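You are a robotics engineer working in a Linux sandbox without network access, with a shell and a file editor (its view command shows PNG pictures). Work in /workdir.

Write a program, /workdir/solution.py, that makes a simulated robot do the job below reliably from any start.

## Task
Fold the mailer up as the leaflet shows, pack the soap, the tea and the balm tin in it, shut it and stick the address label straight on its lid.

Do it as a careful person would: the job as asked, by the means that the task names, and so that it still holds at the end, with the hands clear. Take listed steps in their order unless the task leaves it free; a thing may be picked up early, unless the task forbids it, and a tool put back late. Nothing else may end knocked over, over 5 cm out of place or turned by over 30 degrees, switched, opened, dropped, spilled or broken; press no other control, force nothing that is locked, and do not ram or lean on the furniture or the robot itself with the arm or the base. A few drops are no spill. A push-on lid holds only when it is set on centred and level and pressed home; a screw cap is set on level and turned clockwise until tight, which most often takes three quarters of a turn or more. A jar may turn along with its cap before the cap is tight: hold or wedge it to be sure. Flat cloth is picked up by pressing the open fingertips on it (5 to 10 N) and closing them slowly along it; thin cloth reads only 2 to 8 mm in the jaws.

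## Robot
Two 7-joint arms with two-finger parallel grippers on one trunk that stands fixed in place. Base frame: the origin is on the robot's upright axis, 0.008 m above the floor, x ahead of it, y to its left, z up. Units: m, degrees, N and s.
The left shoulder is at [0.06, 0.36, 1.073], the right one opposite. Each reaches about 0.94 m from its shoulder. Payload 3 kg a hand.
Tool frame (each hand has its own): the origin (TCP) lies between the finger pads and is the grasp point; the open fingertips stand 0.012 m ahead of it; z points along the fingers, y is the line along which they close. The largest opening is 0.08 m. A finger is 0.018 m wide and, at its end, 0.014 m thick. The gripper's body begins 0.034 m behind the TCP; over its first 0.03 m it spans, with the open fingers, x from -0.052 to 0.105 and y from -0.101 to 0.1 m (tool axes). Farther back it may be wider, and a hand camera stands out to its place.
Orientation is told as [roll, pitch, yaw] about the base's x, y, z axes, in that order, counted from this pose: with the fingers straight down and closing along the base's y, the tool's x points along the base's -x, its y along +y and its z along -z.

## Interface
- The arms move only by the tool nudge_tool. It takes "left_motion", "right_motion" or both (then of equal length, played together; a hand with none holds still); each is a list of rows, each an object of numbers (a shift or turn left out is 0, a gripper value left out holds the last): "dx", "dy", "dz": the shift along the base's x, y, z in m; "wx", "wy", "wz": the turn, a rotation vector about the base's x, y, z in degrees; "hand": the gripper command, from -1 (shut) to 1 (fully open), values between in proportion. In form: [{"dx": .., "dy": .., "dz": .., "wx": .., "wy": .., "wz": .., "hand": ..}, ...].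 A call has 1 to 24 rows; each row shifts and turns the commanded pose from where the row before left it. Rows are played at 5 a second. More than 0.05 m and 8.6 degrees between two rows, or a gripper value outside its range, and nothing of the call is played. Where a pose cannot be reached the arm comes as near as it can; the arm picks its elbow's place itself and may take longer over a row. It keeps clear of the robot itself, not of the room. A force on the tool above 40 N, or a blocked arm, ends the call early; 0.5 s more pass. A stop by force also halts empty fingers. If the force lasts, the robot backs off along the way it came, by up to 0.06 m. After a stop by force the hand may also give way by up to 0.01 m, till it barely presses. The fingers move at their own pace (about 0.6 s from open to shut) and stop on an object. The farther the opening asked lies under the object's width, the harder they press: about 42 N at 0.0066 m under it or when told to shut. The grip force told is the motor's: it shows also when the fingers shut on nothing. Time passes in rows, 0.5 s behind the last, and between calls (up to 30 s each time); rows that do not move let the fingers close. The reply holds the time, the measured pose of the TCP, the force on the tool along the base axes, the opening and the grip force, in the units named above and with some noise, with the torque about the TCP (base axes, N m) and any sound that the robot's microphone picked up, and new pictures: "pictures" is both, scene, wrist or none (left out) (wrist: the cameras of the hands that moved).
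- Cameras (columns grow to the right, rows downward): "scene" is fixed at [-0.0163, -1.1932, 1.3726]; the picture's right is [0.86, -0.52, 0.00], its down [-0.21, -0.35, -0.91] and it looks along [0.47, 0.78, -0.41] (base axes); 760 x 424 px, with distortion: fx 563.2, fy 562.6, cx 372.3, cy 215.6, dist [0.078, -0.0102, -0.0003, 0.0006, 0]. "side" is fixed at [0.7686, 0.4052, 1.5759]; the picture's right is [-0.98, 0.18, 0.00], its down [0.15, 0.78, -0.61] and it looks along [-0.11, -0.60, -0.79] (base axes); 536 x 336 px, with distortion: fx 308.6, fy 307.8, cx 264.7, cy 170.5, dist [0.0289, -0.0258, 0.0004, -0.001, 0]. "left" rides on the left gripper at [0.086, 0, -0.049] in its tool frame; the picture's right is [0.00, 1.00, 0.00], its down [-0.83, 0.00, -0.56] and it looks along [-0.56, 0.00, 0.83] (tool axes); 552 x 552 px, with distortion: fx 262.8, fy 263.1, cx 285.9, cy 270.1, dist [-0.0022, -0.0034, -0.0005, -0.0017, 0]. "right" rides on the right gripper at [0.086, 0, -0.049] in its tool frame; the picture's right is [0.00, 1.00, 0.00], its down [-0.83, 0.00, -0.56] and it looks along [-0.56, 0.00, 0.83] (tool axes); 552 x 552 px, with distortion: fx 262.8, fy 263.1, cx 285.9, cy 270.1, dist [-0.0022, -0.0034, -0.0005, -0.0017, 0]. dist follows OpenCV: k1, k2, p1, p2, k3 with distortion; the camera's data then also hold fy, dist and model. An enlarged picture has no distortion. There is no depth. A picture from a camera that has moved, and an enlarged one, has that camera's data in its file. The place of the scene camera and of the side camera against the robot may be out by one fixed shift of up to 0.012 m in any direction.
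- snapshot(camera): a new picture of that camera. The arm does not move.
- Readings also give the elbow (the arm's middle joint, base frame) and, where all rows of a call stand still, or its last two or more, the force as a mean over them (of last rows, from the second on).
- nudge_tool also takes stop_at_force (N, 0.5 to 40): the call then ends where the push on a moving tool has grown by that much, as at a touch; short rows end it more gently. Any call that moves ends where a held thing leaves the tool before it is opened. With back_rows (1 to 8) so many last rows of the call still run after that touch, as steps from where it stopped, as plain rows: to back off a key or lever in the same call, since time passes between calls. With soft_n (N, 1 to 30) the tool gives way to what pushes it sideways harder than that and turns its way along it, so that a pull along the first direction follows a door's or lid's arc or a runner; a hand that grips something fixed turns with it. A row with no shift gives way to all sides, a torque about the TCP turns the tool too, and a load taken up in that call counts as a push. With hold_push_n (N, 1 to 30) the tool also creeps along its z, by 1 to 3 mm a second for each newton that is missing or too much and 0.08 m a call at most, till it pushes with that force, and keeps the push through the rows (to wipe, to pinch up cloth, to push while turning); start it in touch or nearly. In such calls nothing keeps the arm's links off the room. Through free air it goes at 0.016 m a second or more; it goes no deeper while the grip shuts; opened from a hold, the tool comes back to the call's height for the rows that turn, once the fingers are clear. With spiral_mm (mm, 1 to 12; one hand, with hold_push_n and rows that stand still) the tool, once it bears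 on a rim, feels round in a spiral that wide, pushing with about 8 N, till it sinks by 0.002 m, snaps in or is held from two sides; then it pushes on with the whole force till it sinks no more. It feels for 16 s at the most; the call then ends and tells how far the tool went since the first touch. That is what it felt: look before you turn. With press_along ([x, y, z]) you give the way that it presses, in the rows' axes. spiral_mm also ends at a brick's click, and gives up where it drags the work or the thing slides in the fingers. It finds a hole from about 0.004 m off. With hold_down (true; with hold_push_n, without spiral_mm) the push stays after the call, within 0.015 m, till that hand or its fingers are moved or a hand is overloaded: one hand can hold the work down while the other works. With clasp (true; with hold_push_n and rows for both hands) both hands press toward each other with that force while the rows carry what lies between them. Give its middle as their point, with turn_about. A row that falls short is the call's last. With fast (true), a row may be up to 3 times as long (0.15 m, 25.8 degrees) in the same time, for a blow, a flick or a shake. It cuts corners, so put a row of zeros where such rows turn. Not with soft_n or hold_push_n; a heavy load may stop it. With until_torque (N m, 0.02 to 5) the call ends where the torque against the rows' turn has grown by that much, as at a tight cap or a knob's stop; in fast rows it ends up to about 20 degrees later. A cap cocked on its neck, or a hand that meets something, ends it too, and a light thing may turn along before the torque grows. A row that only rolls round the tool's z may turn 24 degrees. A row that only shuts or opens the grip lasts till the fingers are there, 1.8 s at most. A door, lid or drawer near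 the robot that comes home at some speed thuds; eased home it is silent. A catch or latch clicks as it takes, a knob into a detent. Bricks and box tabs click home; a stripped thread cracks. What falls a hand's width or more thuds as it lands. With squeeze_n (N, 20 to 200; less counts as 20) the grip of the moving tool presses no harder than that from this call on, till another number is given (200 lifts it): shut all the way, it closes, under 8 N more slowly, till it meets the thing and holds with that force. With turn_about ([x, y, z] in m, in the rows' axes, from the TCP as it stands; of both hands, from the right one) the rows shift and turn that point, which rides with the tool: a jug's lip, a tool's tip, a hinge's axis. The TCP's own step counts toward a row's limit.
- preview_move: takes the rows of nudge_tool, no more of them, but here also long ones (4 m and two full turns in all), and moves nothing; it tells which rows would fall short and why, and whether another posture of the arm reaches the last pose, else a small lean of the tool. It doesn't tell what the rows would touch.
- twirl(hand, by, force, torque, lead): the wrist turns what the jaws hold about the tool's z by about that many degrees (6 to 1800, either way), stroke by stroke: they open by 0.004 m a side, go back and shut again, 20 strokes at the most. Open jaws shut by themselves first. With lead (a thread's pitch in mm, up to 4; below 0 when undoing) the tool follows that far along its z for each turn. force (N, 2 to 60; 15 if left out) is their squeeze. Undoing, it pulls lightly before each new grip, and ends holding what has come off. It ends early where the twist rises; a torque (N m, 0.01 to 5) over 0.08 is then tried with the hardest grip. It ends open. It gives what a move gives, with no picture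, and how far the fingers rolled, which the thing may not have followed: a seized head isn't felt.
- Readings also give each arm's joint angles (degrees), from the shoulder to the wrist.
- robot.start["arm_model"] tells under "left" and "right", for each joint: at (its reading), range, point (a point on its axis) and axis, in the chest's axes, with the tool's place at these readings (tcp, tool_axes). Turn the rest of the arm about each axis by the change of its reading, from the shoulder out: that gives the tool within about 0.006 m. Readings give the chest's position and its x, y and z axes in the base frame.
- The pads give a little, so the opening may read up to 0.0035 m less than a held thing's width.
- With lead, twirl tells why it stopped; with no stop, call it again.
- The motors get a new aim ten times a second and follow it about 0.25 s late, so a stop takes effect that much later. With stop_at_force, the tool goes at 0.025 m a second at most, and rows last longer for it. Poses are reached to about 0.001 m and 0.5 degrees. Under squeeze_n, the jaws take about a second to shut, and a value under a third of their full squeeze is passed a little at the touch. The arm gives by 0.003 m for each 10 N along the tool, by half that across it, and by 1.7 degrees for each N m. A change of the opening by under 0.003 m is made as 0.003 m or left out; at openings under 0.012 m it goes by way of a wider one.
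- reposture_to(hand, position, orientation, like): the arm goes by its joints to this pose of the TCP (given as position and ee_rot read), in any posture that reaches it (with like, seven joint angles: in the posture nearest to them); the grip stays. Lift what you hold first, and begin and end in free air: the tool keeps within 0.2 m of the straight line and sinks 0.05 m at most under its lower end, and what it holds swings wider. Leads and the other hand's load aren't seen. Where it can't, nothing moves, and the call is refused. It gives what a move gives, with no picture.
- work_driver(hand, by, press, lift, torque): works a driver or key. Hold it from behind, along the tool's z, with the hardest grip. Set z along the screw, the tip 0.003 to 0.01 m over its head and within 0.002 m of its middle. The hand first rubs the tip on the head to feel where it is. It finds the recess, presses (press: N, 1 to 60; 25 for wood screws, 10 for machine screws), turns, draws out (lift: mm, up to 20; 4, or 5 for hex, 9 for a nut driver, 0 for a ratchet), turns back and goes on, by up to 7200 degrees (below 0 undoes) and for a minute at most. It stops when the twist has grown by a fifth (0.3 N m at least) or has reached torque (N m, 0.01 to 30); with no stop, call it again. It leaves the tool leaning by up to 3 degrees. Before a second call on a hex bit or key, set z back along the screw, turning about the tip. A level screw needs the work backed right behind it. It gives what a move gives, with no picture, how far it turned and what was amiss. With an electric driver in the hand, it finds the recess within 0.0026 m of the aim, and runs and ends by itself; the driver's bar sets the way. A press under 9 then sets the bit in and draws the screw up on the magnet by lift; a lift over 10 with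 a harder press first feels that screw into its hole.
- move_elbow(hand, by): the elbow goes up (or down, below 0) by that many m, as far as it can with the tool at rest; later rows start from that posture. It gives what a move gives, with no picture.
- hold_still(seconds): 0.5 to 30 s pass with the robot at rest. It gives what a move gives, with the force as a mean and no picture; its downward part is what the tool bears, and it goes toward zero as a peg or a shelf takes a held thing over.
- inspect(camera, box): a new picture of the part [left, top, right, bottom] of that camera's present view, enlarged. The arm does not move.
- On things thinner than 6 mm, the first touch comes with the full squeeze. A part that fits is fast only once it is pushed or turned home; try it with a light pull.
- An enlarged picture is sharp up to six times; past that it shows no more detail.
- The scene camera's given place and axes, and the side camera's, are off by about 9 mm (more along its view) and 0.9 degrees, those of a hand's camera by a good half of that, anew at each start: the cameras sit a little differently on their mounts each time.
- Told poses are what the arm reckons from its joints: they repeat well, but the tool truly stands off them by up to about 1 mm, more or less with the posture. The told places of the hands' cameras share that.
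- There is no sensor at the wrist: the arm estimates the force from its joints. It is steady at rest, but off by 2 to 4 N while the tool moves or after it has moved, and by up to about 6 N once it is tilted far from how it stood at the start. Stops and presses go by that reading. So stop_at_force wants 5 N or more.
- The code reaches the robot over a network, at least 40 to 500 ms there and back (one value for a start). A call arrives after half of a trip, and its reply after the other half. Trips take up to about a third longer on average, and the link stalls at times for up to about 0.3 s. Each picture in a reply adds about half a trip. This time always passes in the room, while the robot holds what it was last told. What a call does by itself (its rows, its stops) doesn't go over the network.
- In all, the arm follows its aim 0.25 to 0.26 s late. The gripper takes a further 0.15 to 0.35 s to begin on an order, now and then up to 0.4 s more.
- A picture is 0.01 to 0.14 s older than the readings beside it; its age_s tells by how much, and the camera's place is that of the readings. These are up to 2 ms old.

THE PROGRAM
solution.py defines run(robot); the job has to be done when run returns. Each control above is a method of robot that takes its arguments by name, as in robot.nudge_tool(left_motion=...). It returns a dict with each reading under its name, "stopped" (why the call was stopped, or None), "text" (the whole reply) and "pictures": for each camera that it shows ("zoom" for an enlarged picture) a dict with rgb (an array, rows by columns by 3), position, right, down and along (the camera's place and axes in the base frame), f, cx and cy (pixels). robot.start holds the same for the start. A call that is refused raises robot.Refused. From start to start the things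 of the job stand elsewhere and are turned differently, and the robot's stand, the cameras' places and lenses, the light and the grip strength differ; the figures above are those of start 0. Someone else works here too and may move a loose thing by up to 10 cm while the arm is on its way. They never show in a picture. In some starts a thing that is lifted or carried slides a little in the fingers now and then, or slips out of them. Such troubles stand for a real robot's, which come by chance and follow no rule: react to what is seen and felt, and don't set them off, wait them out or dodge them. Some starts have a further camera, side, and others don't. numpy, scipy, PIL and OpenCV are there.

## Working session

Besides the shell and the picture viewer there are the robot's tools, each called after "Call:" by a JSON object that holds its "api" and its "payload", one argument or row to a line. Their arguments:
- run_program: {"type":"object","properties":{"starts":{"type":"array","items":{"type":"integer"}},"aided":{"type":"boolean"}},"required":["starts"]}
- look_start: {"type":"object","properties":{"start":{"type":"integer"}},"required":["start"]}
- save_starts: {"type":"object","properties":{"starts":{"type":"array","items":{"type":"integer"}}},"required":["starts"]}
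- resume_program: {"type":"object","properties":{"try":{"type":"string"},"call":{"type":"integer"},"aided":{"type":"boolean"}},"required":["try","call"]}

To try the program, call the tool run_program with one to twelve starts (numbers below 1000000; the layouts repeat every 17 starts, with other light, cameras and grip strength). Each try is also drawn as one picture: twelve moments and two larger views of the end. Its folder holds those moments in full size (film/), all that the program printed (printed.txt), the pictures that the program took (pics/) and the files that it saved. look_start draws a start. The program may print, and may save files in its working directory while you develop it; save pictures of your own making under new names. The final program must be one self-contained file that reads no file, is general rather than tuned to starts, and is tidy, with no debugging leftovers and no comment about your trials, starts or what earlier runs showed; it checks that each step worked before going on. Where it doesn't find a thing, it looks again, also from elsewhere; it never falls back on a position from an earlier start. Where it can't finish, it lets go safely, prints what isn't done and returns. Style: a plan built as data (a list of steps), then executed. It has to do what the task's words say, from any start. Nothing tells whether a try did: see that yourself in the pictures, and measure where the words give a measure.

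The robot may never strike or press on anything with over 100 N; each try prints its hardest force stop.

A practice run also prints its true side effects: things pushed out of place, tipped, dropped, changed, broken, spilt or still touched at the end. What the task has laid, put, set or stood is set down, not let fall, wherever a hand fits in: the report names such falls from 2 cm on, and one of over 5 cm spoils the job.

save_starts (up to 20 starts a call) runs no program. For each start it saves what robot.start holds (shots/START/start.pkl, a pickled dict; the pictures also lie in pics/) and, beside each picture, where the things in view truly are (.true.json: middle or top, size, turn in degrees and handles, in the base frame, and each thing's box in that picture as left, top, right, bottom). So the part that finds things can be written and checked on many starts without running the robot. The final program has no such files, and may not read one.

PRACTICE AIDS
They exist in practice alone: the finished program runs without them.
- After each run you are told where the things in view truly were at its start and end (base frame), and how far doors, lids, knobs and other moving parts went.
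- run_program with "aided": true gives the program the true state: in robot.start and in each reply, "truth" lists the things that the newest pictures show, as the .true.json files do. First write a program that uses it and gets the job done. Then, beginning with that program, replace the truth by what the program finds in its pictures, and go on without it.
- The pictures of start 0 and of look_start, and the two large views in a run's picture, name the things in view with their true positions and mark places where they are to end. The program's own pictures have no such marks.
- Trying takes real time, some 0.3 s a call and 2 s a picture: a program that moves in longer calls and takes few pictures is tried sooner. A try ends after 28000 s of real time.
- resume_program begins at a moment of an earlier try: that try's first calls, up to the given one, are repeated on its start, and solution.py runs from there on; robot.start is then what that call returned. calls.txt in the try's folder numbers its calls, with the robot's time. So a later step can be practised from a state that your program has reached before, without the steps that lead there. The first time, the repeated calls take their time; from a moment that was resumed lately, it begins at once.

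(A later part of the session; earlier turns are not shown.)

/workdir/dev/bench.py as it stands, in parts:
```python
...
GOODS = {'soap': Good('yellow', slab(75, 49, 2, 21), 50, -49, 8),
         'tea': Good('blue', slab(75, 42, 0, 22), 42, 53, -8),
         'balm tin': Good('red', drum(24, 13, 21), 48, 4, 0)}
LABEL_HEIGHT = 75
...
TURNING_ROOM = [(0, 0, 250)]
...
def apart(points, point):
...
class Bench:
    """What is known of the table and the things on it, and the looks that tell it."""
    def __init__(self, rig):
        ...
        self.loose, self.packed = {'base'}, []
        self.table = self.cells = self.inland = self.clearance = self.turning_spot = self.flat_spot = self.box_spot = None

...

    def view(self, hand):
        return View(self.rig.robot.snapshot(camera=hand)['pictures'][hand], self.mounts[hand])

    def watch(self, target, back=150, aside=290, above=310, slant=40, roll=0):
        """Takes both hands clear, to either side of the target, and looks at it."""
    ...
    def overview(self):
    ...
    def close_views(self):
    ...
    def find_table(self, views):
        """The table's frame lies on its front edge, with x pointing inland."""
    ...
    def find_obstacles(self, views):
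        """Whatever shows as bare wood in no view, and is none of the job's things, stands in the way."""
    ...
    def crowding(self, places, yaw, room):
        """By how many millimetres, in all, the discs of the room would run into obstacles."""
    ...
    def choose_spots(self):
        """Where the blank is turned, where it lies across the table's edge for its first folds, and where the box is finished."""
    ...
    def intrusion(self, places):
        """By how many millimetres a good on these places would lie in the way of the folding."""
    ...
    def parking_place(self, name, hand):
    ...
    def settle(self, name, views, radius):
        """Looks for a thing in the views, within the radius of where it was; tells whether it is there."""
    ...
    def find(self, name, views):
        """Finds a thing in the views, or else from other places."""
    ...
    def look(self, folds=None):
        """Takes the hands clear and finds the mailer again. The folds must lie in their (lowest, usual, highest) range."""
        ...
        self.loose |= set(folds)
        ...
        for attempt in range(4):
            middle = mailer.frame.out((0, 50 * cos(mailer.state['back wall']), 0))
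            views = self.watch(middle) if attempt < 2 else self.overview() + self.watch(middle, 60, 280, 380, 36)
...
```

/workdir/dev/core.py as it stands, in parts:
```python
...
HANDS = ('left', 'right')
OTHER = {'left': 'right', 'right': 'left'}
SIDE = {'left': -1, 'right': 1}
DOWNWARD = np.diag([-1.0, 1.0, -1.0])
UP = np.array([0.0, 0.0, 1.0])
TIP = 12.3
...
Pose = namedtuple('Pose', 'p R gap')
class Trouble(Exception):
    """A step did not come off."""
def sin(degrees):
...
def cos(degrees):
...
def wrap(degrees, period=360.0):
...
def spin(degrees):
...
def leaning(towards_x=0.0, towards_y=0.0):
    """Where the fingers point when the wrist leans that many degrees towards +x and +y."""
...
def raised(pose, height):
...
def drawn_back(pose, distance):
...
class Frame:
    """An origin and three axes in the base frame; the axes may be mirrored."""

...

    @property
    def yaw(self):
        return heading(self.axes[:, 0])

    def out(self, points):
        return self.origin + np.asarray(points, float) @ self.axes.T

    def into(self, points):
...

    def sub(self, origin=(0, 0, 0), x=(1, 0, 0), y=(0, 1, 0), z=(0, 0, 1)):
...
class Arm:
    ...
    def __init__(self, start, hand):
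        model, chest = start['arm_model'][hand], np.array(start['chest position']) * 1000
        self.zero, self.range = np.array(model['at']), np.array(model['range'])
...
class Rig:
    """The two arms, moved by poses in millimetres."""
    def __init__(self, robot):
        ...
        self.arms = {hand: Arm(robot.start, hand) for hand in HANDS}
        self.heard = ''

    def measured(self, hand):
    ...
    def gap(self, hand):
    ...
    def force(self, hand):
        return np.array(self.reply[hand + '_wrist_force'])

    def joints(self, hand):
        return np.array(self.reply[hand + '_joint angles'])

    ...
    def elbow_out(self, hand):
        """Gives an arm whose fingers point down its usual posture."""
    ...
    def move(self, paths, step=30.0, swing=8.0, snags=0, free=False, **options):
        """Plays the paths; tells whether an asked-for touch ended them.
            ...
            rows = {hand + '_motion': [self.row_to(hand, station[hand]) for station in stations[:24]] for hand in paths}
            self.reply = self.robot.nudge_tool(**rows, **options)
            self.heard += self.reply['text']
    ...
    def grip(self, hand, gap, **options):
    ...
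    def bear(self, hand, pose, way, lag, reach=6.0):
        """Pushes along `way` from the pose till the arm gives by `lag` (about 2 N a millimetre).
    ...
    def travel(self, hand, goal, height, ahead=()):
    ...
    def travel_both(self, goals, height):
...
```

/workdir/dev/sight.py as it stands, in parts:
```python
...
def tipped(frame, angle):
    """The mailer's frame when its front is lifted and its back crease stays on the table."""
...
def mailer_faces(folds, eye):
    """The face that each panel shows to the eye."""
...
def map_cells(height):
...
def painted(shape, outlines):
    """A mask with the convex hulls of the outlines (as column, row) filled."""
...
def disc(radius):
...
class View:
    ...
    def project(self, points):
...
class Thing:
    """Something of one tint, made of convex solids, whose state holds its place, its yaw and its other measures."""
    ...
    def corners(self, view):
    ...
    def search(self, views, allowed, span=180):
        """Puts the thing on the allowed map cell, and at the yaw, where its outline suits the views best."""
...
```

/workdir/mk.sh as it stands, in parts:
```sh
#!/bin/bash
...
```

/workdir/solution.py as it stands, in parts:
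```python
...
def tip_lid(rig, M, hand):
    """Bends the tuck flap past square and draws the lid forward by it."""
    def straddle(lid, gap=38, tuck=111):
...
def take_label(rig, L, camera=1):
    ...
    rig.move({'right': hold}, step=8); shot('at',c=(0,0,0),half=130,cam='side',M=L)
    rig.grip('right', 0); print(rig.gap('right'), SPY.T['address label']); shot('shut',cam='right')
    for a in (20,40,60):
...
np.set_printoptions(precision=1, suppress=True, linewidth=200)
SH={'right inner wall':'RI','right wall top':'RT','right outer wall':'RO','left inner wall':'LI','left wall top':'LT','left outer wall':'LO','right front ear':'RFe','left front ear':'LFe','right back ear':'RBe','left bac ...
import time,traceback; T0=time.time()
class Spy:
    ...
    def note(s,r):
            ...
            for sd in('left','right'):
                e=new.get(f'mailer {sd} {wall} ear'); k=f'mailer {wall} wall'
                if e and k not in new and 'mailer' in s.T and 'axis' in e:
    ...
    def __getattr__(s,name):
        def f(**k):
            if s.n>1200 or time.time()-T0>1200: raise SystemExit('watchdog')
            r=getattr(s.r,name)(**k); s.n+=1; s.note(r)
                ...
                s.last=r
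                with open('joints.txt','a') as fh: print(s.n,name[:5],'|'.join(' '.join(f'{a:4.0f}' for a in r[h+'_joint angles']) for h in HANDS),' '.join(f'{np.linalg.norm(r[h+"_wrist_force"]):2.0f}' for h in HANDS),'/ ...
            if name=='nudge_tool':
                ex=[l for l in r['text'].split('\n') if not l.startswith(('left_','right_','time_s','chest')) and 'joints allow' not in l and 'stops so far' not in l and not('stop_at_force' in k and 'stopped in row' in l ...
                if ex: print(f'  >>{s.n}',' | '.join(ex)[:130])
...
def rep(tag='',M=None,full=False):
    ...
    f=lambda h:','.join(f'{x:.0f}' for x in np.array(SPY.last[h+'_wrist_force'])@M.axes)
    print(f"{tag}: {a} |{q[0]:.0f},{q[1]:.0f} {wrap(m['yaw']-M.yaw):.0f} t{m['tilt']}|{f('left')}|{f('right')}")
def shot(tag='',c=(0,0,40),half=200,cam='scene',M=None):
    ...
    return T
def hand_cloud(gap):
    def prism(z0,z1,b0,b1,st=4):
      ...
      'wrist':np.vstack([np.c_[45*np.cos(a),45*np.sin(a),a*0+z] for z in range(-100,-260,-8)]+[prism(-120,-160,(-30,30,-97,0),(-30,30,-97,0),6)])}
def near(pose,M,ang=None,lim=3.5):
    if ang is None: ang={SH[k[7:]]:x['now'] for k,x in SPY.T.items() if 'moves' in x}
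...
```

View /tmp/m.png

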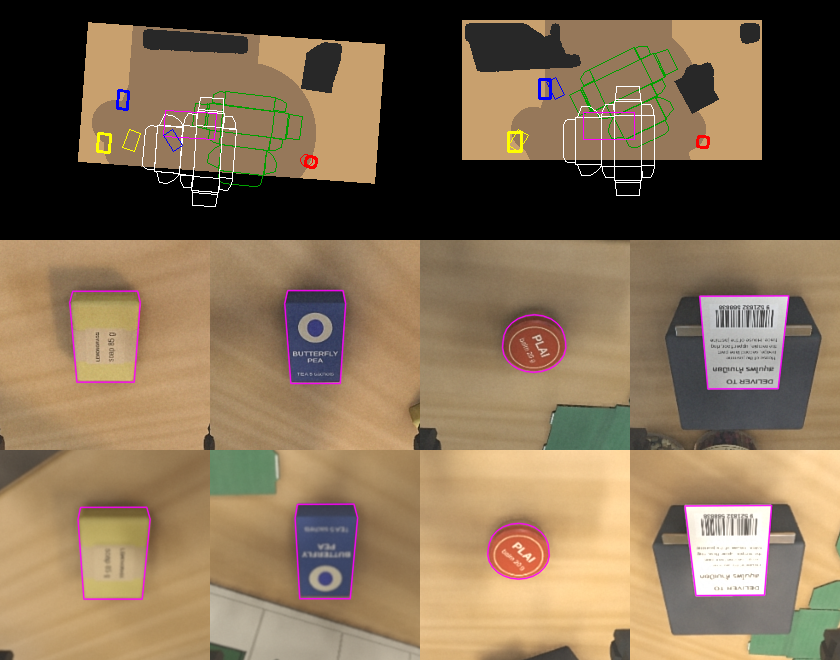

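```bash
cd /workdir && cat > dev/steps.py <<'E'


# Getting ready

def nearer_hand(place):
    return 'left' if place[1] > -60 else 'right'


def survey(rig, bench):
    """Finds everything, and learns from the blank's outline how the cameras sit on the hands."""
    blank, mounts, doubts = bench.mailer, list(bench.mounts.values()), {'x': 30, 'y': 30, 'yaw': 10}
    rig.travel_both({hand: Pose(np.array([480, -300 * side, 1080]), DOWNWARD, 80) for hand, side in SIDE.items()}, 1040)
    for hand in HANDS:
        rig.elbow_out(hand)
    views = bench.overview() + bench.watch((560, -80), 200, 240, 400, 34)
    blank.search(views, True)
    blank.fit(views, {**doubts, 'z': 15})
    views += bench.close_views()
    if blank.fit(views, {**doubts, 'z': 15}, mounts, (10, 7, 4, 2, 2)) < 0.7:
        raise Trouble('the flat mailer is not to be made out')
    hand = nearer_hand(blank.frame.origin)
    touch = Pose(blank.frame.out((0, 0, 3 + TIP + 3)), DOWNWARD, 30)
    rig.travel(hand, raised(touch, 10), bench.height + 130)
    depth = rig.bear(hand, touch, -UP, 2.5, 8)
    rig.move({hand: raised(touch, 60)})
    if depth is None:
        raise Trouble('the mailer is not to be felt where it was seen')
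    blank.state['z'] += 3 - depth
    blank.fit(views, doubts, mounts)
    bench.find_table(views)
    for name, thing in bench.things.items():
        thing.state['z'] = bench.height
        bench.find(name, views)
    bench.find_obstacles(views)
    bench.choose_spots()
    bench.look()


def hover(rig, bench, hand, name, pose_over):
    """Brings the hand over a thing, till its camera shows the thing where it was expected."""
    thing = bench.things[name]
    for attempt in range(5):
        expected, pose = thing.frame, pose_over(thing.frame)
        rig.travel(hand, pose._replace(p=pose.p + pose.R @ (15, 0, -15) * attempt, gap=80), pose.p[2])
        if not bench.settle(name, [bench.view(hand)], 150):
            bench.find(name, bench.watch(bench.box_spot.origin, 230, 330, 380, 30))
        elif apart(expected.origin, thing.frame.origin) < 12:
            return thing.frame
    raise Trouble(f'the {name} is not to be made out from close by')


def grasp_of(bench, name, hand):
    """The way to take a good by its upper half that leaves the hand most room."""
    good, frame = GOODS[name], bench.things[name].frame
    yaws = [frame.yaw, wrap(frame.yaw + 180)] if good.lean else range(-90, 151, 15)
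    hand_room = [(0, 75, 38), (0, -75, 38), (-90, 0, 30), (40, 0, 25)]
    yaw = min(yaws, key=lambda yaw: 20 * bench.crowding(frame.origin, yaw, hand_room) + abs(wrap(yaw - 20 * SIDE[hand])))
    return Frame(frame.origin, spin(yaw)).pose((-4 * bool(good.lean), 0, 10), (-1, 0, 0), good.width + 24)


def check_held(rig, hand, name):
    if abs(rig.gap(hand) - GOODS[name].width + 1) > 5:
        raise Trouble(f'the {name} is not in the hand')


def pick_up(rig, bench, hand, name):
    hover(rig, bench, hand, name, lambda frame: raised(grasp_of(bench, name, hand), 105))
    grasp = grasp_of(bench, name, hand)
    rig.travel(hand, raised(grasp, 30), grasp.p[2] + 80)
    if rig.move({hand: grasp}, step=6, stop_at_force=12):
        raise Trouble(f'something is in the way at the {name}')
    rig.grip(hand, 0, squeeze_n=20)
    check_held(rig, hand, name)
    rig.loads[hand] = grasp._replace(gap=0)


def set_down(rig, hand, name, pose, height):
    rig.travel(hand, raised(pose, 30), height)
    check_held(rig, hand, name)
    if rig.move({hand: pose}, step=5, stop_at_force=12) and rig.aim[hand].p[2] > pose.p[2] + 11:
        raise Trouble(f'something lies under the {name}')
    rig.grip(hand, GOODS[name].width + 4)
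    del rig.loads[hand]
    rig.move({hand: [drawn_back(rig.aim[hand], distance) for distance in (6, 14, 100)]}, step=15, squeeze_n=200)


def clear_away(rig, bench, name):
    """Sets a good aside if it lies where the blank is to be turned or folded."""
    thing = bench.things[name]
    if bench.intrusion(thing.frame.origin) > 8:
        hand = nearer_hand(thing.frame.origin)
        pick_up(rig, bench, hand, name)
        place = Frame(bench.parking_place(name, hand), bench.table.axes)
        thing.state.update(x=place.origin[0], y=place.origin[1], yaw=place.yaw)
        set_down(rig, hand, name, place.pose((-4 * bool(GOODS[name].lean), 0, 10), (-1, 0, 0), 0), bench.height + 110)
        if not bench.settle(name, [bench.view(hand)], 40):
            raise Trouble(f'the {name} is not where it was set down')


# The flat blank

def drag(rig, bench, shift, sweep):
    """Slides and turns the blank under one fingertip of each hand."""
    blank, paths = bench.mailer.frame, {}
    middle, outline = blank.out((0, 50, 0)), painted((600, 600), [face[:, :2] + 300 for face in mailer_faces(bench.mailer.state, UP)])
    room = cv2.distanceTransform(cv2.morphologyEx(outline, cv2.MORPH_CLOSE, disc(4)), cv2.DIST_L2, 5)
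    for hand, side in SIDE.items():
        spots = {radius: middle + spin(-sweep / 2) @ (0, -side * radius, 0) for radius in range(50, 150, 5)}
        radius = max(radius for radius, spot in spots.items()
                     if radius == 50 or room.T[tuple(np.int32(blank.into(spot)[:2] + 300))] > 24 and bench.table.into(spot)[0] > 20)
        paths[hand] = [Frame(middle + shift * 1.05 * part, spin(sweep * (part - 0.5))).pose(
            (0, -side * radius, -3), (0, -side, 0), 16, leaning(-10, -side * 10), (9, 21, TIP), (-1, 0, 0)) for part in np.linspace(0, 1, 9)]
    rig.travel_both({hand: raised(path[0], 30) for hand, path in paths.items()}, bench.height + 110)
    rig.move({hand: path[0] for hand, path in paths.items()}, step=5)
    rig.move(paths, step=12, snags=1)
    rig.move({hand: raised(path[-1], 30) for hand, path in paths.items()}, step=10)


def turn_blank(rig, bench):
    for _ in range(9):
        blank = bench.look()
        middle = blank.out((0, 50, 0))
        shift, angle = bench.turning_spot.origin - middle, wrap(bench.turning_spot.yaw - blank.yaw)
        if abs(angle) < 12:
            return
        cramped = bench.crowding(middle, 0, TURNING_ROOM) > 15 and np.linalg.norm(shift) > 30
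        drag(rig, bench, shift, 0 if cramped else np.clip(angle * 1.25, -70, 70))
    raise Trouble('the blank does not turn')


def slide_blank_over_edge(rig, bench):
    for _ in range(6):
        blank = bench.look()
        angle = wrap(bench.flat_spot.yaw - blank.yaw)
        if np.all(np.abs(bench.flat_spot.into(blank.origin)[:2]) < (9, 20)) and abs(angle) < 5:
            return
        drag(rig, bench, bench.flat_spot.out((0, 50, 0)) - blank.out((0, 50, 0)), np.clip(angle * 1.25, -70, 70))
    raise Trouble('the blank does not slide')


def flat_hold(box, u, v, lean):
    return box.pose((u, v, 3), (0, np.sign(lean), 0), 60, leaning(0, lean), (9, 0, TIP))


def press_on(rig, hand, pose, force):
    """Sets the fingertips on the board and presses it to the table."""
    rig.move({hand: raised(pose, 7)}, step=15)
    idle, depth = rig.force(hand)[2], 6.0
    for _ in range(3):
        rig.move({hand: raised(pose, -depth)}, step=3, snags=1)
        missing = force - (rig.force(hand)[2] - idle)
        if abs(missing) < 2:
            break
        depth = min(depth + missing / 2.6, 13)
    if missing > force / 2:
        raise Trouble('nothing to hold down was felt')


def rock_blank(rig, bench):
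    """Breaks the back crease by lifting the front edge where it overhangs, so that the blank rocks on that crease."""
    box = bench.mailer.frame
    u = -bench.table.into(box.out((0, -106, 0)))[0] - 20

    def pad(angle, out=0.0):
        point = (u, 52.5 - 157 * cos(angle) - out, 1.5 + 157 * sin(angle))
        return box.pose(point, (1, 0, 0), 80, leaning(0, -24 - angle / 2), (0, 40, 2), (0, -1, 0))

    rig.travel('left', raised(flat_hold(box, 0, 75, 25), 30), bench.height + 130)
    press_on(rig, 'left', flat_hold(box, 0, 75, 25), 22)
    rig.travel('right', raised(pad(0, 14), 30), bench.height + 130, [pad(0), pad(40)])
    if rig.move({'right': pad(0, 14)}, step=6, stop_at_force=10):
        raise Trouble('the finger does not pass the edge of the table')
    rig.move({'right': [pad(angle) for angle in [*range(0, 43, 6), *range(36, 11, -6)]] + [pad(10, 20), raised(pad(10, 30), 50)]}, step=10)
    rig.move({'left': raised(rig.aim['left'], 50)}, step=10)


def fold_front(rig, bench):
    box = bench.mailer.frame
    crease = box.sub((25, -52.5, 1.5), (0, -1, 0), (1, 0, 0))

    def tip(out, height):
        return crease.pose((out, 0, height), (1, 0, 0), 50, leaning(29), (-8.5, 0, TIP))

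    def push(angle):
        return tip(42 * cos(angle) + 1.5 * sin(angle), max(9.5, 42 * sin(angle) - 1.5 * cos(angle)))

    rig.travel('left', raised(flat_hold(box, 0, 75, 25), 30), bench.height + 130)
    press_on(rig, 'left', flat_hold(box, 0, 75, 25), 14)
    rig.travel('right', tip(75, 30), bench.height + 110, [push(15), push(150)])
    rig.move({'right': [tip(75, 10), tip(46, 9.5)]}, step=10)
    for v, lean, angles in ((10, 25, [*range(15, 76, 10), *range(65, 14, -10)]), (28, 28, [*range(20, 151, 10), *range(140, 49, -10)])):
        hold = flat_hold(box, -19, v, lean)
        rig.move({'left': [raised(rig.aim['left'], 30), raised(hold, 20)]}, step=10)
        press_on(rig, 'left', hold, 23)
        rig.move({'right': [push(angle) for angle in angles]})
    rig.move({hand: raised(rig.aim[hand], 110) for hand in HANDS})


def fold_back(rig, bench):
    box = bench.mailer.frame
    crease = box.sub((0, 52.5, 1.5), (0, 1, 0), (1, 0, 0))

    def push(angle, reach, lean, behind=0.0, give=0.0):
        point = (reach * cos(angle) + (1.5 - give) * sin(angle), 0, reach * sin(angle) - (1.5 - give) * cos(angle))
        return crease.pose(point, (1, 0, 0), 50, leaning(lean), (-8.5, 0, TIP - behind))

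    def over(angle, firm=1.0):
        return push(angle, np.interp(angle, (100, 125), (62, 50)), np.interp(angle, (80, 100, 150), (50, 44, 25)),
                    give=firm * np.interp(angle, (100, 135, 150), (2, 7, 13)))

    hold = flat_hold(box, 0, -28, -27)
    lift = [push(angle, 204, np.interp(angle, (10, 40), (30, 46)), 14) for angle in [6, *range(10, 45, 7)]]
    lift += [push(angle, 190, 46) for angle in range(50, 100, 7)]
    rig.travel('left', raised(push(6, 230, 30, 14), 20), bench.height + 150, lift + [over(140)])
    rig.move({'left': push(6, 230, 30, 14)}, step=8)
    rig.travel('right', drawn_back(hold, 10), bench.height + 150)
    press_on(rig, 'right', hold, 26)
    rig.move({'left': lift})
    rig.move({'left': push(99, 62, 44)}, step=15)
    rig.move({'left': [over(angle) for angle in range(105, 141, 5)]})
    rig.move({'left': [over(angle, 0.3) for angle in range(136, 79, -8)] + [push(35, 110, 40), push(20, 220, 30)]}, step=15)
    rig.move({'right': [raised(hold, 5), drawn_back(hold, 100)]}, step=15)


# The tray

def pinch_board(rig, hand, what, thickness=3.0):
    rig.grip(hand, 0)
    if abs(rig.gap(hand) - thickness) > 2:
        raise Trouble(f'the {hand} hand missed the {what}')


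def wall_hold(box, hand, angle, gap=0):
    side, along = SIDE[hand], np.array([0, -cos(angle), sin(angle)])
    return box.pose((side * 80, -52.5, 1.5) + along * 24, (side, 0, 0), gap, -along * cos(10) - (side * sin(10), 0, 0), (0, 0, 0))


def take_wall(rig, bench, hand):
    box, angle = bench.mailer.frame, min(bench.mailer.state['front wall'], 84)
    rig.travel(hand, drawn_back(wall_hold(box, hand, angle, 40), 55), bench.height + 130)
    rig.move({hand: wall_hold(box, hand, angle, 40)}, step=10)
    pinch_board(rig, hand, 'front wall')
    return angle


def brace_wall(rig, box, hand, angle):
    rig.move({hand: raised(wall_hold(box, hand, angle), -6)}, step=3, swing=4)


def leave_wall(rig, box, hand, angle):
    rig.move({hand: wall_hold(box, hand, angle)}, step=3, swing=4)
    rig.grip(hand, 40)
    rig.move({hand: drawn_back(rig.aim[hand], 70)})


def stand_aside(rig, box, hand):
    rig.travel(hand, box.pose((SIDE[hand] * 260, -50, 140), (0, -1, 0), 44), box.origin[2] + 100)


def turn_tray(rig, bench):
    """Takes the blank by its front wall to where the box is finished."""
    way = [bench.mailer.frame, bench.turning_spot, Frame(bench.turning_spot.origin, bench.box_spot.axes), bench.box_spot]
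    angle = take_wall(rig, bench, 'right')
    rig.move({'right': [wall_hold(Frame(start.origin + (end.origin - start.origin) * part, spin(start.yaw + wrap(end.yaw - start.yaw) * part)), 'right', angle)
                        for start, end in zip(way, way[1:]) for part in np.linspace(0, 1, 9)[1:]]}, step=20)
    leave_wall(rig, bench.box_spot, 'right', angle)
    bench.mailer.state.update(x=bench.box_spot.origin[0], y=bench.box_spot.origin[1], yaw=bench.box_spot.yaw)


def sweep_ear(rig, box, hand, end, wall):
    """Pushes the ear of the front (end -1) or back wall flat on that wall, so that it springs back square."""
    corner = box.sub((SIDE[hand] * 100, end * 52.5, 1.5), (SIDE[hand], 0, 0), (0, end, 0))

    def push(angle, off=0.0):
        point = (32 * cos(angle) + (1.5 + off) * sin(angle),
                 30 * cos(wall) / sin(wall) - 32 * sin(angle) + (10.5 + off) * np.clip(3 * cos(angle), -1, 1), 26)
        forward = np.interp(angle, (35, 70, 110, 150), (0, 26, 26, 14)) * (end > 0)
        return corner.pose(point, (0, -end, 0), 44, leaning(15, -forward), (0, -36, TIP), (1, 0, 0))

    sweep = [push(angle) for angle in [*range(0, 181, 10), *range(165, 59, -15)]]
    rig.travel(hand, raised(push(0, 14), 40), box.origin[2] + 85, sweep)
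    rig.move({hand: [push(0, 14), *sweep]}, step=10)


def raise_back(rig, box, hand):
    """Pulls the back wall upright by its ear and lets it go gently, so that it rests as steeply as it can."""
    def hold(angle, gap=0):
        along, inward = np.array([0, cos(angle), sin(angle)]), np.array([0, -sin(angle), cos(angle)])
        return box.pose((SIDE[hand] * 100, 52.5, 1.5) + along * 28 + inward * 30, (0, -1, 0), gap, leaning(0, 60 - angle), (0, 0, 0))

    rig.travel(hand, raised(hold(66, 40), 40), box.origin[2] + 90)
    rig.move({hand: hold(66, 40)}, step=10)
    pinch_board(rig, hand, 'back ear')
    rig.move({hand: [hold(angle) for angle in (75, 85, 92, 88, 84, 80)]})
    rig.grip(hand, 40)
    rig.move({hand: raised(rig.aim[hand], 60)})


def fold_ears(rig, bench, hand):
    box, holder = bench.mailer.frame, OTHER[hand]
    take_wall(rig, bench, holder)
    brace_wall(rig, box, holder, 85)
    sweep_ear(rig, box, hand, -1, 85)
    sweep_ear(rig, box, hand, 1, bench.mailer.state['back wall'])
    raise_back(rig, box, hand)
    stand_aside(rig, box, hand)
    leave_wall(rig, box, holder, 75)


def lift_side(rig, bench, hand):
    """Tips the box till a finger fits under its side strip, and bends the strip up."""
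    box, holder = bench.mailer.frame, OTHER[hand]
    crease = box.sub((SIDE[hand] * 103.3, 0, 1.5), (SIDE[hand], 0, 0))

    def pad(angle, out=0):
        point = (115.5 * cos(angle) + out, -10, 115.5 * sin(angle))
        return crease.pose(point, (0, -1, 0), 36, leaning(25, -8 * min(1, angle / 60)), (0, 18, 0), (1, 0, 0))

    wall = take_wall(rig, bench, holder)
    rig.travel(hand, raised(pad(10, 25), 25), bench.height + 100, [pad(10), pad(100)])
    rig.move({hand: pad(10, 25), holder: wall_hold(tipped(box, 10), holder, wall)}, step=8, swing=4)
    rig.move({holder: wall_hold(tipped(box, 20), holder, wall)}, step=8, swing=4)
    rig.move({hand: pad(10)}, step=10)
    rig.move({holder: [wall_hold(tipped(box, angle), holder, wall) for angle in (15, 10, 5, 0)]})
    brace_wall(rig, box, holder, 89)
    rig.move({hand: [pad(angle) for angle in [*range(20, 101, 10), *range(90, 39, -10)]] + [pad(30, 35)]})
    if bench.mailer.state['back wall'] < 82:
        rig.move({hand: raised(rig.aim[hand], 40)})
        raise_back(rig, box, hand)
    stand_aside(rig, box, hand)
    leave_wall(rig, box, holder, wall + 3)


def corner_hold(box, hand, angle, press):
    """The jaws round the front ear while the back of the hand bears on the top of the back ear."""
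    side = SIDE[hand]
    point = (side * (100 + 84 * sin(12)), 52.5 - 22 * sin(angle) + 51 * cos(angle), 1.5 + 22 * cos(angle) + 51 * sin(angle) - press)
    along = np.array([side * sin(12), cos(12), 0])
    return box.pose(point, -along, 40, -along * sin(10) - UP * cos(10), (-44, 0, -40))


def hold_both_walls(rig, bench, hand):
    """Leaves one hand holding the front and the back wall upright."""
    box, helper, angle = bench.mailer.frame, OTHER[hand], bench.mailer.state['back wall']
    take_wall(rig, bench, helper)
    brace_wall(rig, box, helper, 90)
    rig.travel(hand, corner_hold(box, hand, angle, -12), bench.height + 100)
    rig.move({hand: [corner_hold(box, hand, step, 5) for step in np.linspace(angle, 90, 5)]}, step=4)
    pinch_board(rig, hand, 'front ear')
    rig.grip(helper, 30)
    rig.move({helper: drawn_back(rig.aim[helper], 70)})


def roll_side(rig, box, hand):
    """Stands the outer wall up, rolls the inner wall over the ears and works its tabs into their slots."""
    crease = box.sub((SIDE[hand] * 103.3, 0, 1.5), (SIDE[hand], 0, 0))

    def finger(out, height, gap, lean, across):
        return crease.pose((out, -8, height), (0, -1, 0), gap, leaning(lean, -np.interp(height, (20, 40), (2, 8))), (0, across, TIP), (1, 0, 0))

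    def shove(out, height, gap=20):
        return finger(out, height, gap, 20, -gap / 2 - 14)

    def straddle(out, height, gap, lean):
        return finger(out, height, gap, lean, -gap / 2)

    def pinch(width, lean, height=15):
        return finger(1.5, height, 0, lean, width / 2)

    rig.travel(hand, shove(125, 45), box.origin[2] + 110, [shove(0, 100), pinch(10, 0)])
    rig.move({hand: [shove(100 * cos(angle), 100 * sin(angle)) for angle in range(30, 91, 10)]})
    rig.move({hand: [shove(-40 * sin(angle), 58 + 40 * cos(angle), 60) for angle in range(0, 81, 20)]
              + [straddle(-38, 60, 60, 20), straddle(-38, 47, 60, 20), straddle(-34, 35, 60, 15)]}, step=8)
    rig.move({hand: [straddle(-34, 35, 44, 15), straddle(-27, 24, 36, 12), straddle(-23, 18, 28, 9)]}, step=5)
    rig.heard = ''
    for _ in range(3):
        for width, lean in ((24, 9), (19, 15), (15, 20), (13, 10), (11, 4), (10, 0)):
            rig.move({hand: pinch(min(width, rig.gap(hand)), lean)}, swing=2, snags=1)
        for height in (10, 6, 15):
            rig.move({hand: pinch(10, 0, height)}, step=2, snags=1)
        if rig.heard.count('click') >= 2:
            break
    rig.grip(hand, 40)
    rig.move({hand: [finger(18, 15, 40, 10, 20), finger(30, 85, 40, 10, 20)]})
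    stand_aside(rig, box, hand)


def lock_first_side(rig, bench, hand):
    holder = OTHER[hand]
    hold_both_walls(rig, bench, holder)
    roll_side(rig, bench.mailer.frame, hand)
    rig.grip(holder, 40)
    rig.move({holder: raised(rig.aim[holder], 70)})


def lock_second_side(rig, bench, hand):
    box, holder = bench.mailer.frame, OTHER[hand]
    take_wall(rig, bench, holder)
    brace_wall(rig, box, holder, 89)
    roll_side(rig, box, hand)
    leave_wall(rig, box, holder, 85)


# The goods

def pack(rig, bench, name):
    good, thing, box = GOODS[name], bench.things[name], bench.mailer.frame
    hand = 'left' if box.into(thing.frame.origin)[0] < 0 else 'right'
    pick_up(rig, bench, hand, name)
    rig.travel(hand, box.pose((SIDE[hand] * 270, -20, 100), (0, -1, 0), 0), bench.height + 112)
    check_held(rig, hand, name)
    height = 13 + good.width / 2 * abs(sin(good.lean)) if good.lean else 26
    set_down(rig, hand, name, box.pose((good.place, -1, height), (0, -1, 0), 0, leaning(good.lean)), bench.height + 100)


# The lid

def lid_frame(box, angle):
    """On the lid's crease: y is the lid's outer normal and z runs along the lid, which stands upright at angle 0."""
    return box.sub((0, 53.3, 56.3), (1, 0, 0), (0, cos(angle), sin(angle)), (0, -sin(angle), cos(angle)))


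def side_hold(box, hand, gap):
    return box.pose((SIDE[hand] * 100, -15, 38), (0, -1, 0), gap, leaning(0, -30))


def take_side(rig, box, hand):
    rig.travel(hand, drawn_back(side_hold(box, hand, 44), 45), box.origin[2] + 130)
    rig.move({hand: side_hold(box, hand, 44)}, step=10)
    pinch_board(rig, hand, 'side wall', 9.7)
    rig.move({hand: raised(rig.aim[hand], -5)}, step=3)


def leave_side(rig, box, hand):
    rig.move({hand: side_hold(box, hand, 0)}, step=3)
    rig.grip(hand, 44)
    away = drawn_back(rig.aim[hand], 45)
    rig.move({hand: [away, away._replace(p=away.p + box.axes @ (SIDE[hand] * 130, 0, 40))]})


def bend_flap(rig, hand, crease, lean, camera, height):
    """Breaks the crease of a flap of the lid. In the crease's frame the flap starts along z and folds towards -y."""
    def hold(angle, gap=0):
        flap = crease.sub(y=(0, cos(angle), sin(angle)), z=(0, -sin(angle), cos(angle)))
        return flap.pose((0, 0, 30), (camera, 0, 0), gap, leaning(lean), (0, 0, 0))

    rig.travel(hand, drawn_back(hold(0, 70), 45), height, [hold(0), hold(88)])
    rig.move({hand: hold(0, 70)})
    pinch_board(rig, hand, 'flap')
    rig.move({hand: [hold(angle) for angle in [*range(8, 89, 8), *range(80, 47, -8)]]})
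    rig.grip(hand, 38)
    rig.move({hand: drawn_back(hold(48, 38), 50)})


def sweep_flap(rig, hand, crease, lean, height):
    """Pushes a bent flap past square with one fingertip, the other finger behind the lid."""
    def push(angle):
        point = (0, -34 * sin(angle) + 1.5 * cos(angle), 34 * cos(angle) + 1.5 * sin(angle))
        return crease.pose(point, (1, 0, 0), 38, leaning(lean), (9 * np.sign(lean), np.interp(angle, (60, 100), (28, 19)), TIP), (0, -1, 0))

    rig.travel(hand, drawn_back(push(45), 40), height, [push(150)])
    rig.move({hand: [push(angle) for angle in range(45, 109, 9)]}, step=8)


def fold_wing(rig, bench, hand):
    """Pinches a wing flat on the lid, so that it springs back square."""
    box, side = bench.mailer.frame, SIDE[hand]
    crease = lid_frame(box, bench.lid_angle).sub((side * 92.3, 0, 60), (0, 0, 1), (0, 1, 0), (side, 0, 0))

    def pinch(width, gap, height=-29):
        return crease.pose((0, 1.5, height), (1, 0, 0), gap, leaning(20), (9, width / 2, TIP), (0, 1, 0))

    take_side(rig, box, OTHER[hand])
    bend_flap(rig, hand, crease, 52, -1, bench.height + 230)
    sweep_flap(rig, hand, crease, 20, bench.height + 230)
    rig.move({hand: [pinch(34, 34, -17), pinch(28, 28, -24), pinch(18, 18), pinch(8, 0)]}, step=4)
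    pinch_board(rig, hand, 'folded wing', 6)
    rig.move({hand: [pinch(26, 30), pinch(56, 62), pinch(56, 62, 42), raised(pinch(56, 62, 70), 60)]}, step=8)
    leave_side(rig, box, OTHER[hand])


def fold_tuck(rig, bench, hand):
    """Bends the tuck flap past square and draws the lid forward by it."""
    box, start = bench.mailer.frame, bench.lid_angle

    def crease(u, lid):
        return lid_frame(box, lid).sub((SIDE[hand] * u, 0, 101.8), (SIDE[hand], 0, 0))

    def straddle(lid, gap=38, tuck=111):
        slant = max(0, lid * 0.8)
        reach = (38 * cos(slant) - 2) / sin(tuck)
        point = (0, -reach * sin(tuck) + 1.5 * cos(tuck), reach * cos(tuck) + 1.5 * sin(tuck))
        return crease(10, lid).pose(point, (1, 0, 0), gap, leaning(0, slant), (0, 19, TIP), (0, -1, 0))

    take_side(rig, box, OTHER[hand])
    bend_flap(rig, hand, crease(58, start), 10, 1, bench.height + 230)
    sweep_flap(rig, hand, crease(10, start), 0, bench.height + 230)
    rig.move({hand: straddle(start + 3)})
    leave_side(rig, box, OTHER[hand])
    rig.move({hand: [straddle(lid) for lid in np.linspace(start + 8, 42, 11)]})
    rig.move({hand: [straddle(42, gap) for gap in (50, 65, 80, 80)] + [raised(straddle(35, 80), 70)]}, step=6)


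def shut_lid(rig, bench):
    """The right hand stops the box from sliding and pushes the lid; the left one steers the tuck flap in and presses it home."""
    box = bench.mailer.frame

    def guide(lid, tuck, reach=32):
        point = lid_frame(box, lid).out((-15, -reach * sin(tuck) + 1.5 * cos(tuck), 101.8 + reach * cos(tuck) + 1.5 * sin(tuck)))
        return box.pose(box.into(point), (-0.3, -1, 0), 20, leaning(-8, -np.clip(lid + tuck - 90, 0, 36)), (-9, 24, TIP), (-1, 0, 0))

    def push(lid, u=0, v=53):
        lean = np.interp(lid, (50, 75), (0, 10))
        return box.pose((u, v, 57), (0, 1, 0), 80, leaning(0, -lean), (-9, 0, TIP - 61 + 45 * cos(lid - lean) / sin(lid - lean)))

    rig.travel('left', guide(bench.lid_angle + 2, 25), bench.height + 220, [guide(64, 110)])
    rig.move({'left': [guide(lid, tuck) for lid, tuck in ((bench.lid_angle + 6, 57), (36, 65), (48, 71))]}, step=5, swing=4)
    rig.travel('right', push(44, 190, 90), bench.height + 140, [push(44), push(80)])
    rig.move({'right': push(44, 0, 90)})
    rig.move({'right': [push(45), push(49)]}, step=8)
    for lid, tuck in ((53, 92), (58, 110), (64, 110)):
        rig.move({'left': guide(lid, tuck), 'right': push(lid + 1)}, step=5, swing=4)
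    rig.move({'left': guide(73, 108, 18), 'right': push(76)}, step=3)
    rig.move({'left': [guide(73, 60, 30), drawn_back(guide(73, 60, 30), 30)]})
    rig.move({'right': push(81)}, step=3)
    rig.move({'right': [push(50, 0, 60), push(44, 0, 110), push(44, 190, 110), raised(push(44, 220, 60), 100)]})
    home = box.pose((0, -38, 57.8), (0, -1, 0), 60, leaning(0, -8), (9, 0, TIP))
    rig.move({'left': raised(home, 45)})
    rig.move({'left': [raised(home, -8), raised(home, -8), raised(home, 45)]}, step=5)


# The label

def label_hold(frame, back, height, gap=0):
    """The hand on the near end of a label whose length runs along the frame's x."""
    return frame.pose((-back, 0, height), (0, -1, 0), gap, (cos(43), 0, -sin(43)))


def take_label(rig, bench):
    frame = hover(rig, bench, 'right', 'label', lambda frame: frame.pose((-40, 0, LABEL_HEIGHT + 100), (-1, 0, 0), 80))
    frame = frame.sub((0, 0, LABEL_HEIGHT))
    rig.travel('right', label_hold(frame, 70, 0, 30), frame.origin[2] + 90, [label_hold(frame, 31, 0), label_hold(frame, 13, 110)])
    rig.move({'right': label_hold(frame, 31, 0, 30)}, step=8)
    pinch_board(rig, 'right', 'label', 2.8)
    rig.move({'right': [label_hold(frame, 13, 60), label_hold(frame, 13, 110)]}, step=5)


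def stick_label(rig, bench):
    lid = bench.mailer.frame.sub((0, 3.4, 57), (0, 1, 0), (-1, 0, 0))

    def dab(along, height, gap, lean=0):
        return lid.pose((along, 0, height), (1, 0, 0), gap, leaning(lean), (9 * np.sign(lean), 0, TIP))

    take_label(rig, bench)
    rig.travel('right', label_hold(lid, 8, 70), lid.origin[2] + 120, [label_hold(lid, 28, 14)])
    rig.move({'right': [label_hold(lid, *place) for place in ((8, 54), (11, 50), (19, 40), (24, 30), (27.5, 20), (29, 15))]}, step=3)
    rig.travel('left', drawn_back(dab(34, 0, 20, 26), 30), lid.origin[2] + 120, [dab(-34, 0, 20)])
    rig.move({'left': [dab(34, 4, 20, 26), dab(34, -8, 20, 26)]}, step=5)
    rig.move({'right': [label_hold(lid, 23.5, 21, 16)] * 4})
    rig.move({'right': [label_hold(lid, 30, 19, 16), label_hold(lid, 46, 19, 16)]}, step=2)
    rig.move({'right': [label_hold(lid, 70, 19, 16), label_hold(lid, 80, 50, 16)]}, step=8)
    rig.move({'right': label_hold(lid.sub((0, -250, 0)), 60, 100, 16)})
    stand_aside(rig, bench.mailer.frame, 'right')
    rig.move({'left': dab(34, 17, 20, 26)})
    rig.move({'left': [dab(along, height, gap) for gap in (4, 30) for along in (33, 16, 0, -16, -33) for height in (10, -6, -6, 10)]}, step=6)
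    rig.move({'left': raised(rig.aim['left'], 60)})


# The plan. `folds` tells what a look after the step must show: (lowest, usual, highest) angle of each crease.

Step = namedtuple('Step', 'title action arguments folds', defaults=((), None))


def ears_in(hand):
    return {f'{hand} front ear': (60, 90, 120), f'{hand} back ear': (60, 86, 120)}


def side_locked(hand):
    return {f'{hand} outer wall': (80, 90, 100), f'{hand} wall top': (60, 81, 100), f'{hand} inner wall': (75, 99, 120),
            'front wall': (80, 89, 98), 'back wall': (80, 89, 98)}


PLAN = [
    Step('find the things', survey),
    *(Step(f'move the {name} out of the way', clear_away, (name,)) for name in GOODS),
    Step('turn the blank', turn_blank),
    Step("slide the blank over the table's edge", slide_blank_over_edge),
    Step('break the back crease', rock_blank, (), {'back wall': (5, 13, 30), 'lid': (-10, 0, 10)}),
    Step('fold the front wall up', fold_front, (), {'front wall': (55, 70, 88)}),
    Step('fold the back wall up', fold_back, (), {'back wall': (60, 73, 88), 'lid': (-35, -18, 0)}),
    Step('turn the front wall to the robot', turn_tray, (), {}),
    Step('fold the left ears in', fold_ears, ('left',), ears_in('left')),
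    Step('fold the right ears in', fold_ears, ('right',), ears_in('right')),
    Step('bend the right side up', lift_side, ('right',), {'right outer wall': (18, 32, 55)}),
    Step('lock the right side', lock_first_side, ('right',), side_locked('right')),
    Step('bend the left side up', lift_side, ('left',), {'left outer wall': (18, 32, 55)}),
    Step('lock the left side', lock_second_side, ('left',), side_locked('left')),
    *(Step(f'pack the {name}', pack, (name,), {}) for name in GOODS),
    *(Step(f'fold the {hand} wing', fold_wing, (hand,), {f'{hand} wing': (78, 95, 125)}) for hand in HANDS),
    Step('fold the tuck flap', fold_tuck, ('left',), {'lid': (5, 20, 35), 'tuck flap': (45, 62, 85)}),
    Step('shut the lid', shut_lid, (), {'lid': (85, 91, 98), 'tuck flap': (60, 88, 120)}),
    Step('stick the label on', stick_label, (), {'lid': (85, 91, 98)}),
]


def let_go(rig):
    """Puts back what a hand carries, opens the hands and draws them clear."""
    for hand in HANDS:
        try:
            origin = rig.loads.pop(hand, None)
            if origin and rig.gap(hand) > 15:
                rig.travel(hand, raised(origin, 20), origin.p[2] + 220)
                rig.move({hand: origin}, step=5, stop_at_force=12)
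            rig.aim[hand] = rig.measured(hand)
            rig.grip(hand, min(rig.gap(hand) + 25, 80), squeeze_n=200, snags=1)
            rig.move({hand: drawn_back(rig.aim[hand], 60)}, step=8, snags=1)
        except (Trouble, rig.robot.Refused) as trouble:
            print(f'The {hand} hand does not come clear: {trouble}.')


def carry_out(rig, bench, step):
    for attempt in range(3):
        before = {name: bench.mailer.state[name] for name in step.folds or ()}
        try:
            step.action(rig, bench, *step.arguments)
            if step.folds is not None:
                bench.look(step.folds)
            return True
        except (Trouble, rig.robot.Refused) as trouble:
            print(f'Could not {step.title}: {trouble}.')
            let_go(rig)
            return False
    return False


def run(robot):
    rig = Rig(robot)
    bench = Bench(rig)
    for index, step in enumerate(PLAN):
        if not carry_out(rig, bench, step):
            print('Not done: ' + '; '.join(later.title for later in PLAN[index:]) + '.')
            return
    print('The mailer is folded, packed, shut and labelled.')
E
python3 - <<'E'
s=open('/workdir/dev/core.py').read()
s=s.replace("        self.heard = ''\n","        self.heard, self.loads = '', {}\n"); open('/workdir/dev/core.py','w').write(s)
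s=open('/workdir/dev/bench.py').read()
s=s.replace('''    def view(self, hand):''','''    @property
    def lid_angle(self):
        """How far the lid leans forward from upright."""
        return self.mailer.state['back wall'] + self.mailer.state['lid'] - 90

    def view(self, hand):'''); open('/workdir/dev/bench.py','w').write(s)
o=open('/workdir/dev/dbg_old.py').read()
open('/workdir/dev/geo.py','w').write(o[o.index("def hand_cloud"):o.index("def near(")])
E
cat > dev/dbg.py <<'E'


# ---------------------------------------------------------------- development helpers
np.set_printoptions(precision=1, suppress=True, linewidth=200)
import time,traceback,pickle,base64,zlib,builtins; T0=time.time()
SH={'right inner wall':'RI','right wall top':'RT','right outer wall':'RO','left inner wall':'LI','left wall top':'LT','left outer wall':'LO','right front ear':'RFe','left front ear':'LFe','right back ear':'RBe','left back ear':'LBe','front wall':'F','back wall':'B','lid':'Lid','tuck flap':'Tk','left lid wing':'LW','right lid wing':'RW','left wing':'LW','right wing':'RW','base':'t'}
def log(*a):
    with open('log.txt','a') as fh: builtins.print(*a,file=fh)
def print(*a): t=' '.join(map(str,a)); log('!!',t); builtins.print(t[:170 if t[:3]!='Not' else 50])
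class Spy:
    def __init__(s,robot,saved):
        s.r=robot; s.start={**saved.get('start',{}),**robot.start}; s.Refused=robot.Refused; s.T=saved.get('T',{}); s.n=saved.get('n',0); s.seen={}; s.note(robot.start); s.bench=None; s.pics=[]
    def note(s,r):
        new={t['name']:t for t in r.get('truth') or []}; s.T.update(new)
        for wall in('front','back'):
            for sd in('left','right'):
                e=new.get(f'mailer {sd} {wall} ear'); k=f'mailer {wall} wall'
                if e and k not in new and 'mailer' in s.T and 'axis' in e:
                    a=np.array(e['axis']); a=a*np.sign(a[2]+1e-9); y=s.T['mailer']['yaw']
                    if a[2]>.3: s.T[k]={'moves':1,'now':np.degrees(np.arctan2(a[2],(a@(-sin(y),cos(y),0))*(1 if wall=='back' else -1)))}
    def folds(s): return {SH[k[7:]]:round(x['now']) for k,x in s.T.items() if 'moves' in x and k[7:] in SH}
    def off(s):
        if 'mailer' not in s.T: return ''
        M=s.bench.mailer.frame; m=s.T['mailer']; q=M.into(np.array(m['centre'])*1000); return f"{q[0]:.0f},{q[1]:.0f} {wrap(m['yaw']-M.yaw):.0f} t{m['tilt']}"
    def __getattr__(s,name):
        def f(**k):
            if s.n>2500 or time.time()-T0>3000: raise SystemExit('watchdog')
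            r=getattr(s.r,name)(**k); s.n+=1; s.note(r)
            if name=='snapshot': s.pics=s.pics[-1:]+list(r['pictures'].values()); return r
            tag='/'.join([x.name for x in traceback.extract_stack()[4:-1] if x.name not in('move','run','<module>','carry_out','_carry','_look','<listcomp>')][-2:])
            with open('joints.txt','a') as fh: builtins.print(s.n,name[:5],'|'.join(' '.join(f'{a:4.0f}' for a in r[h+'_joint angles']) for h in HANDS),tag,file=fh)
            now={k:v for k,v in s.folds().items() if abs(v-s.seen.get(k,0))>2}; s.seen.update(now)
            F='|'.join(','.join(f'{x:.0f}' for x in np.array(r[h+'_wrist_force'])@s.bench.mailer.frame.axes) if np.linalg.norm(r[h+'_wrist_force'])>5 else '' for h in HANDS)
            ex=' | '.join(l for l in r['text'].split('\n') if name=='nudge_tool' and not l.startswith(('left_','right_','time_s','chest')) and 'joints allow' not in l and 'stops so far' not in l)[:110]
            if now or ex or len(F)>1 or 'grip' in tag: log(f' {s.n} {tag}',' '.join(f'{k}={v}' for k,v in sorted(now.items())),'|'+s.off()+'|'+F,*([f"g{r[h+'_gripper_width']*1000:.1f}" for h in HANDS if h+'_motion' in k] if 'grip' in tag or 'roll' in tag else []),'>>'+ex if ex else '')
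            return r
        return f
def dump(views,things,name):
    ims=[]
    for p,v in zip(SPY.pics[-len(views):],views[-2:]):
        im=np.ascontiguousarray(p['rgb'][...,::-1])
        for t in things:
            for x in t.corners(v): cv2.polylines(im,[cv2.convexHull(np.int32(v.project(x).clip(-5000,5000)*8))],True,(255,0,255),1,cv2.LINE_AA,3)
        ims.append(im[100:440,50:510])
    cv2.imwrite(f'{name}_{SPY.n:03d}.jpg',np.hstack(ims))
_fit=Thing.fit
def _f(self,views,*a,**k): self.share=_fit(self,views,*a,**k); self.views=views; return self.share
Thing.fit=_f
_l=Bench.look
def _look(self,*a,**k):
    try: return _l(self,*a,**k)
    finally:
        m=self.mailer; T=SPY.folds()
        if hasattr(m,'views'): log(f' {SPY.n} LOOK {m.share:.2f} off {SPY.off()}',' '.join(f"{SH[n]}={m.state[n]:.0f}"+(f"({T[SH[n]]})" if abs(T.get(SH[n],m.state[n])-m.state[n])>2.5 else '') for n in sorted(self.loose))); dump(m.views,[m],'look')
Bench.look=_look
_s=Bench.settle
def _settle(self,name,views,*a,**k):
    r=_s(self,name,views,*a,**k); t=self.things[name]; x=SPY.T.get(name.replace('label','address label'))
    log(f' {SPY.n} SETTLE {name} {r} {t.share:.2f}',t.frame.origin[:2].round(),*([np.array(x['centre'][:2])*1000-t.frame.origin[:2]] if x else [])); dump(views,[t],'settle'); return r
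Bench.settle=_settle
_c=carry_out
def carry_out(rig,bench,step):
    i=FIRST+PLAN.index(step); SPY.bench=bench
    if SAVED.get('bench'):
        B=SAVED.pop('bench'); bench.mailer.state=B.pop('mailer')
        for n,x in B.pop('things').items(): bench.things[n].state=x
        for k,v in B.items(): setattr(bench,k,Frame(*v) if isinstance(v,tuple) else v)
        bench.cells=map_cells(bench.height)
        if SAVED['at']!=SPY.n: return HOOK(rig,bench)
    B={k:(v.origin,v.axes) if isinstance(v,Frame) else v.astype('f2').astype('f4') if k in('inland','clearance') and v is not None else v for k,v in vars(bench).items() if k not in('rig','cells','views')}
    B.update(mailer=bench.mailer.state,things={n:t.state for n,t in bench.things.items()})
    pickle.dump({'bench':B,'n':SPY.n,'T':SPY.T,'start':{'arm_model':SPY.start['arm_model']}},open(f'state_{i:02d}.pkl','wb'))
    if i>=LAST: print('stopped before',i,'call',SPY.n); return False
    log(f'== {i} {step.title} (call {SPY.n})'); r=_c(rig,bench,step)
    if i==0 and r: log('table',bench.table.origin,round(bench.table.yaw,1),'box',bench.box_spot.origin[:2],'turn',bench.turning_spot.origin[:2],'flat',bench.flat_spot.origin[:2])
    return r
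_r=run
def run(robot):
    global SPY,PLAN
    SPY=Spy(robot,SAVED); PLAN=PLAN[FIRST:]; _r(SPY)
E
cat > mk.py <<'E'
#!/usr/bin/env python3
"""mk.py [last step] | mk.py RUN step [last]  (resume; prints the call) | mk.py final"""
import sys,pickle,zlib,base64,py_compile,os
os.chdir('/workdir'); a=sys.argv[1:]
s=''.join(open(f'dev/{n}.py').read() for n in('core','sight','bench','steps'))
if a!=['final']:
    s+=open('dev/dbg.py').read(); first,saved=0,{}
    if a and 'start' in a[0]:
        first=int(a[1]); saved=pickle.load(open(f'runs/{a[0]}/state_{first:02d}.pkl','rb')); saved['at']=saved['n']; print('resume',a[0],'call',saved['n']); a=a[2:]
    s+=f"FIRST,LAST={first},{a[0] if a else 99}\nSAVED=pickle.loads(zlib.decompress(base64.b64decode({base64.b64encode(zlib.compress(pickle.dumps(saved)))})))\n"
open('solution.py','w').write(s); py_compile.compile('solution.py',doraise=True)
E
chmod +x mk.py; rm mk.sh; ./mk.py
```

```text
(no output)
```

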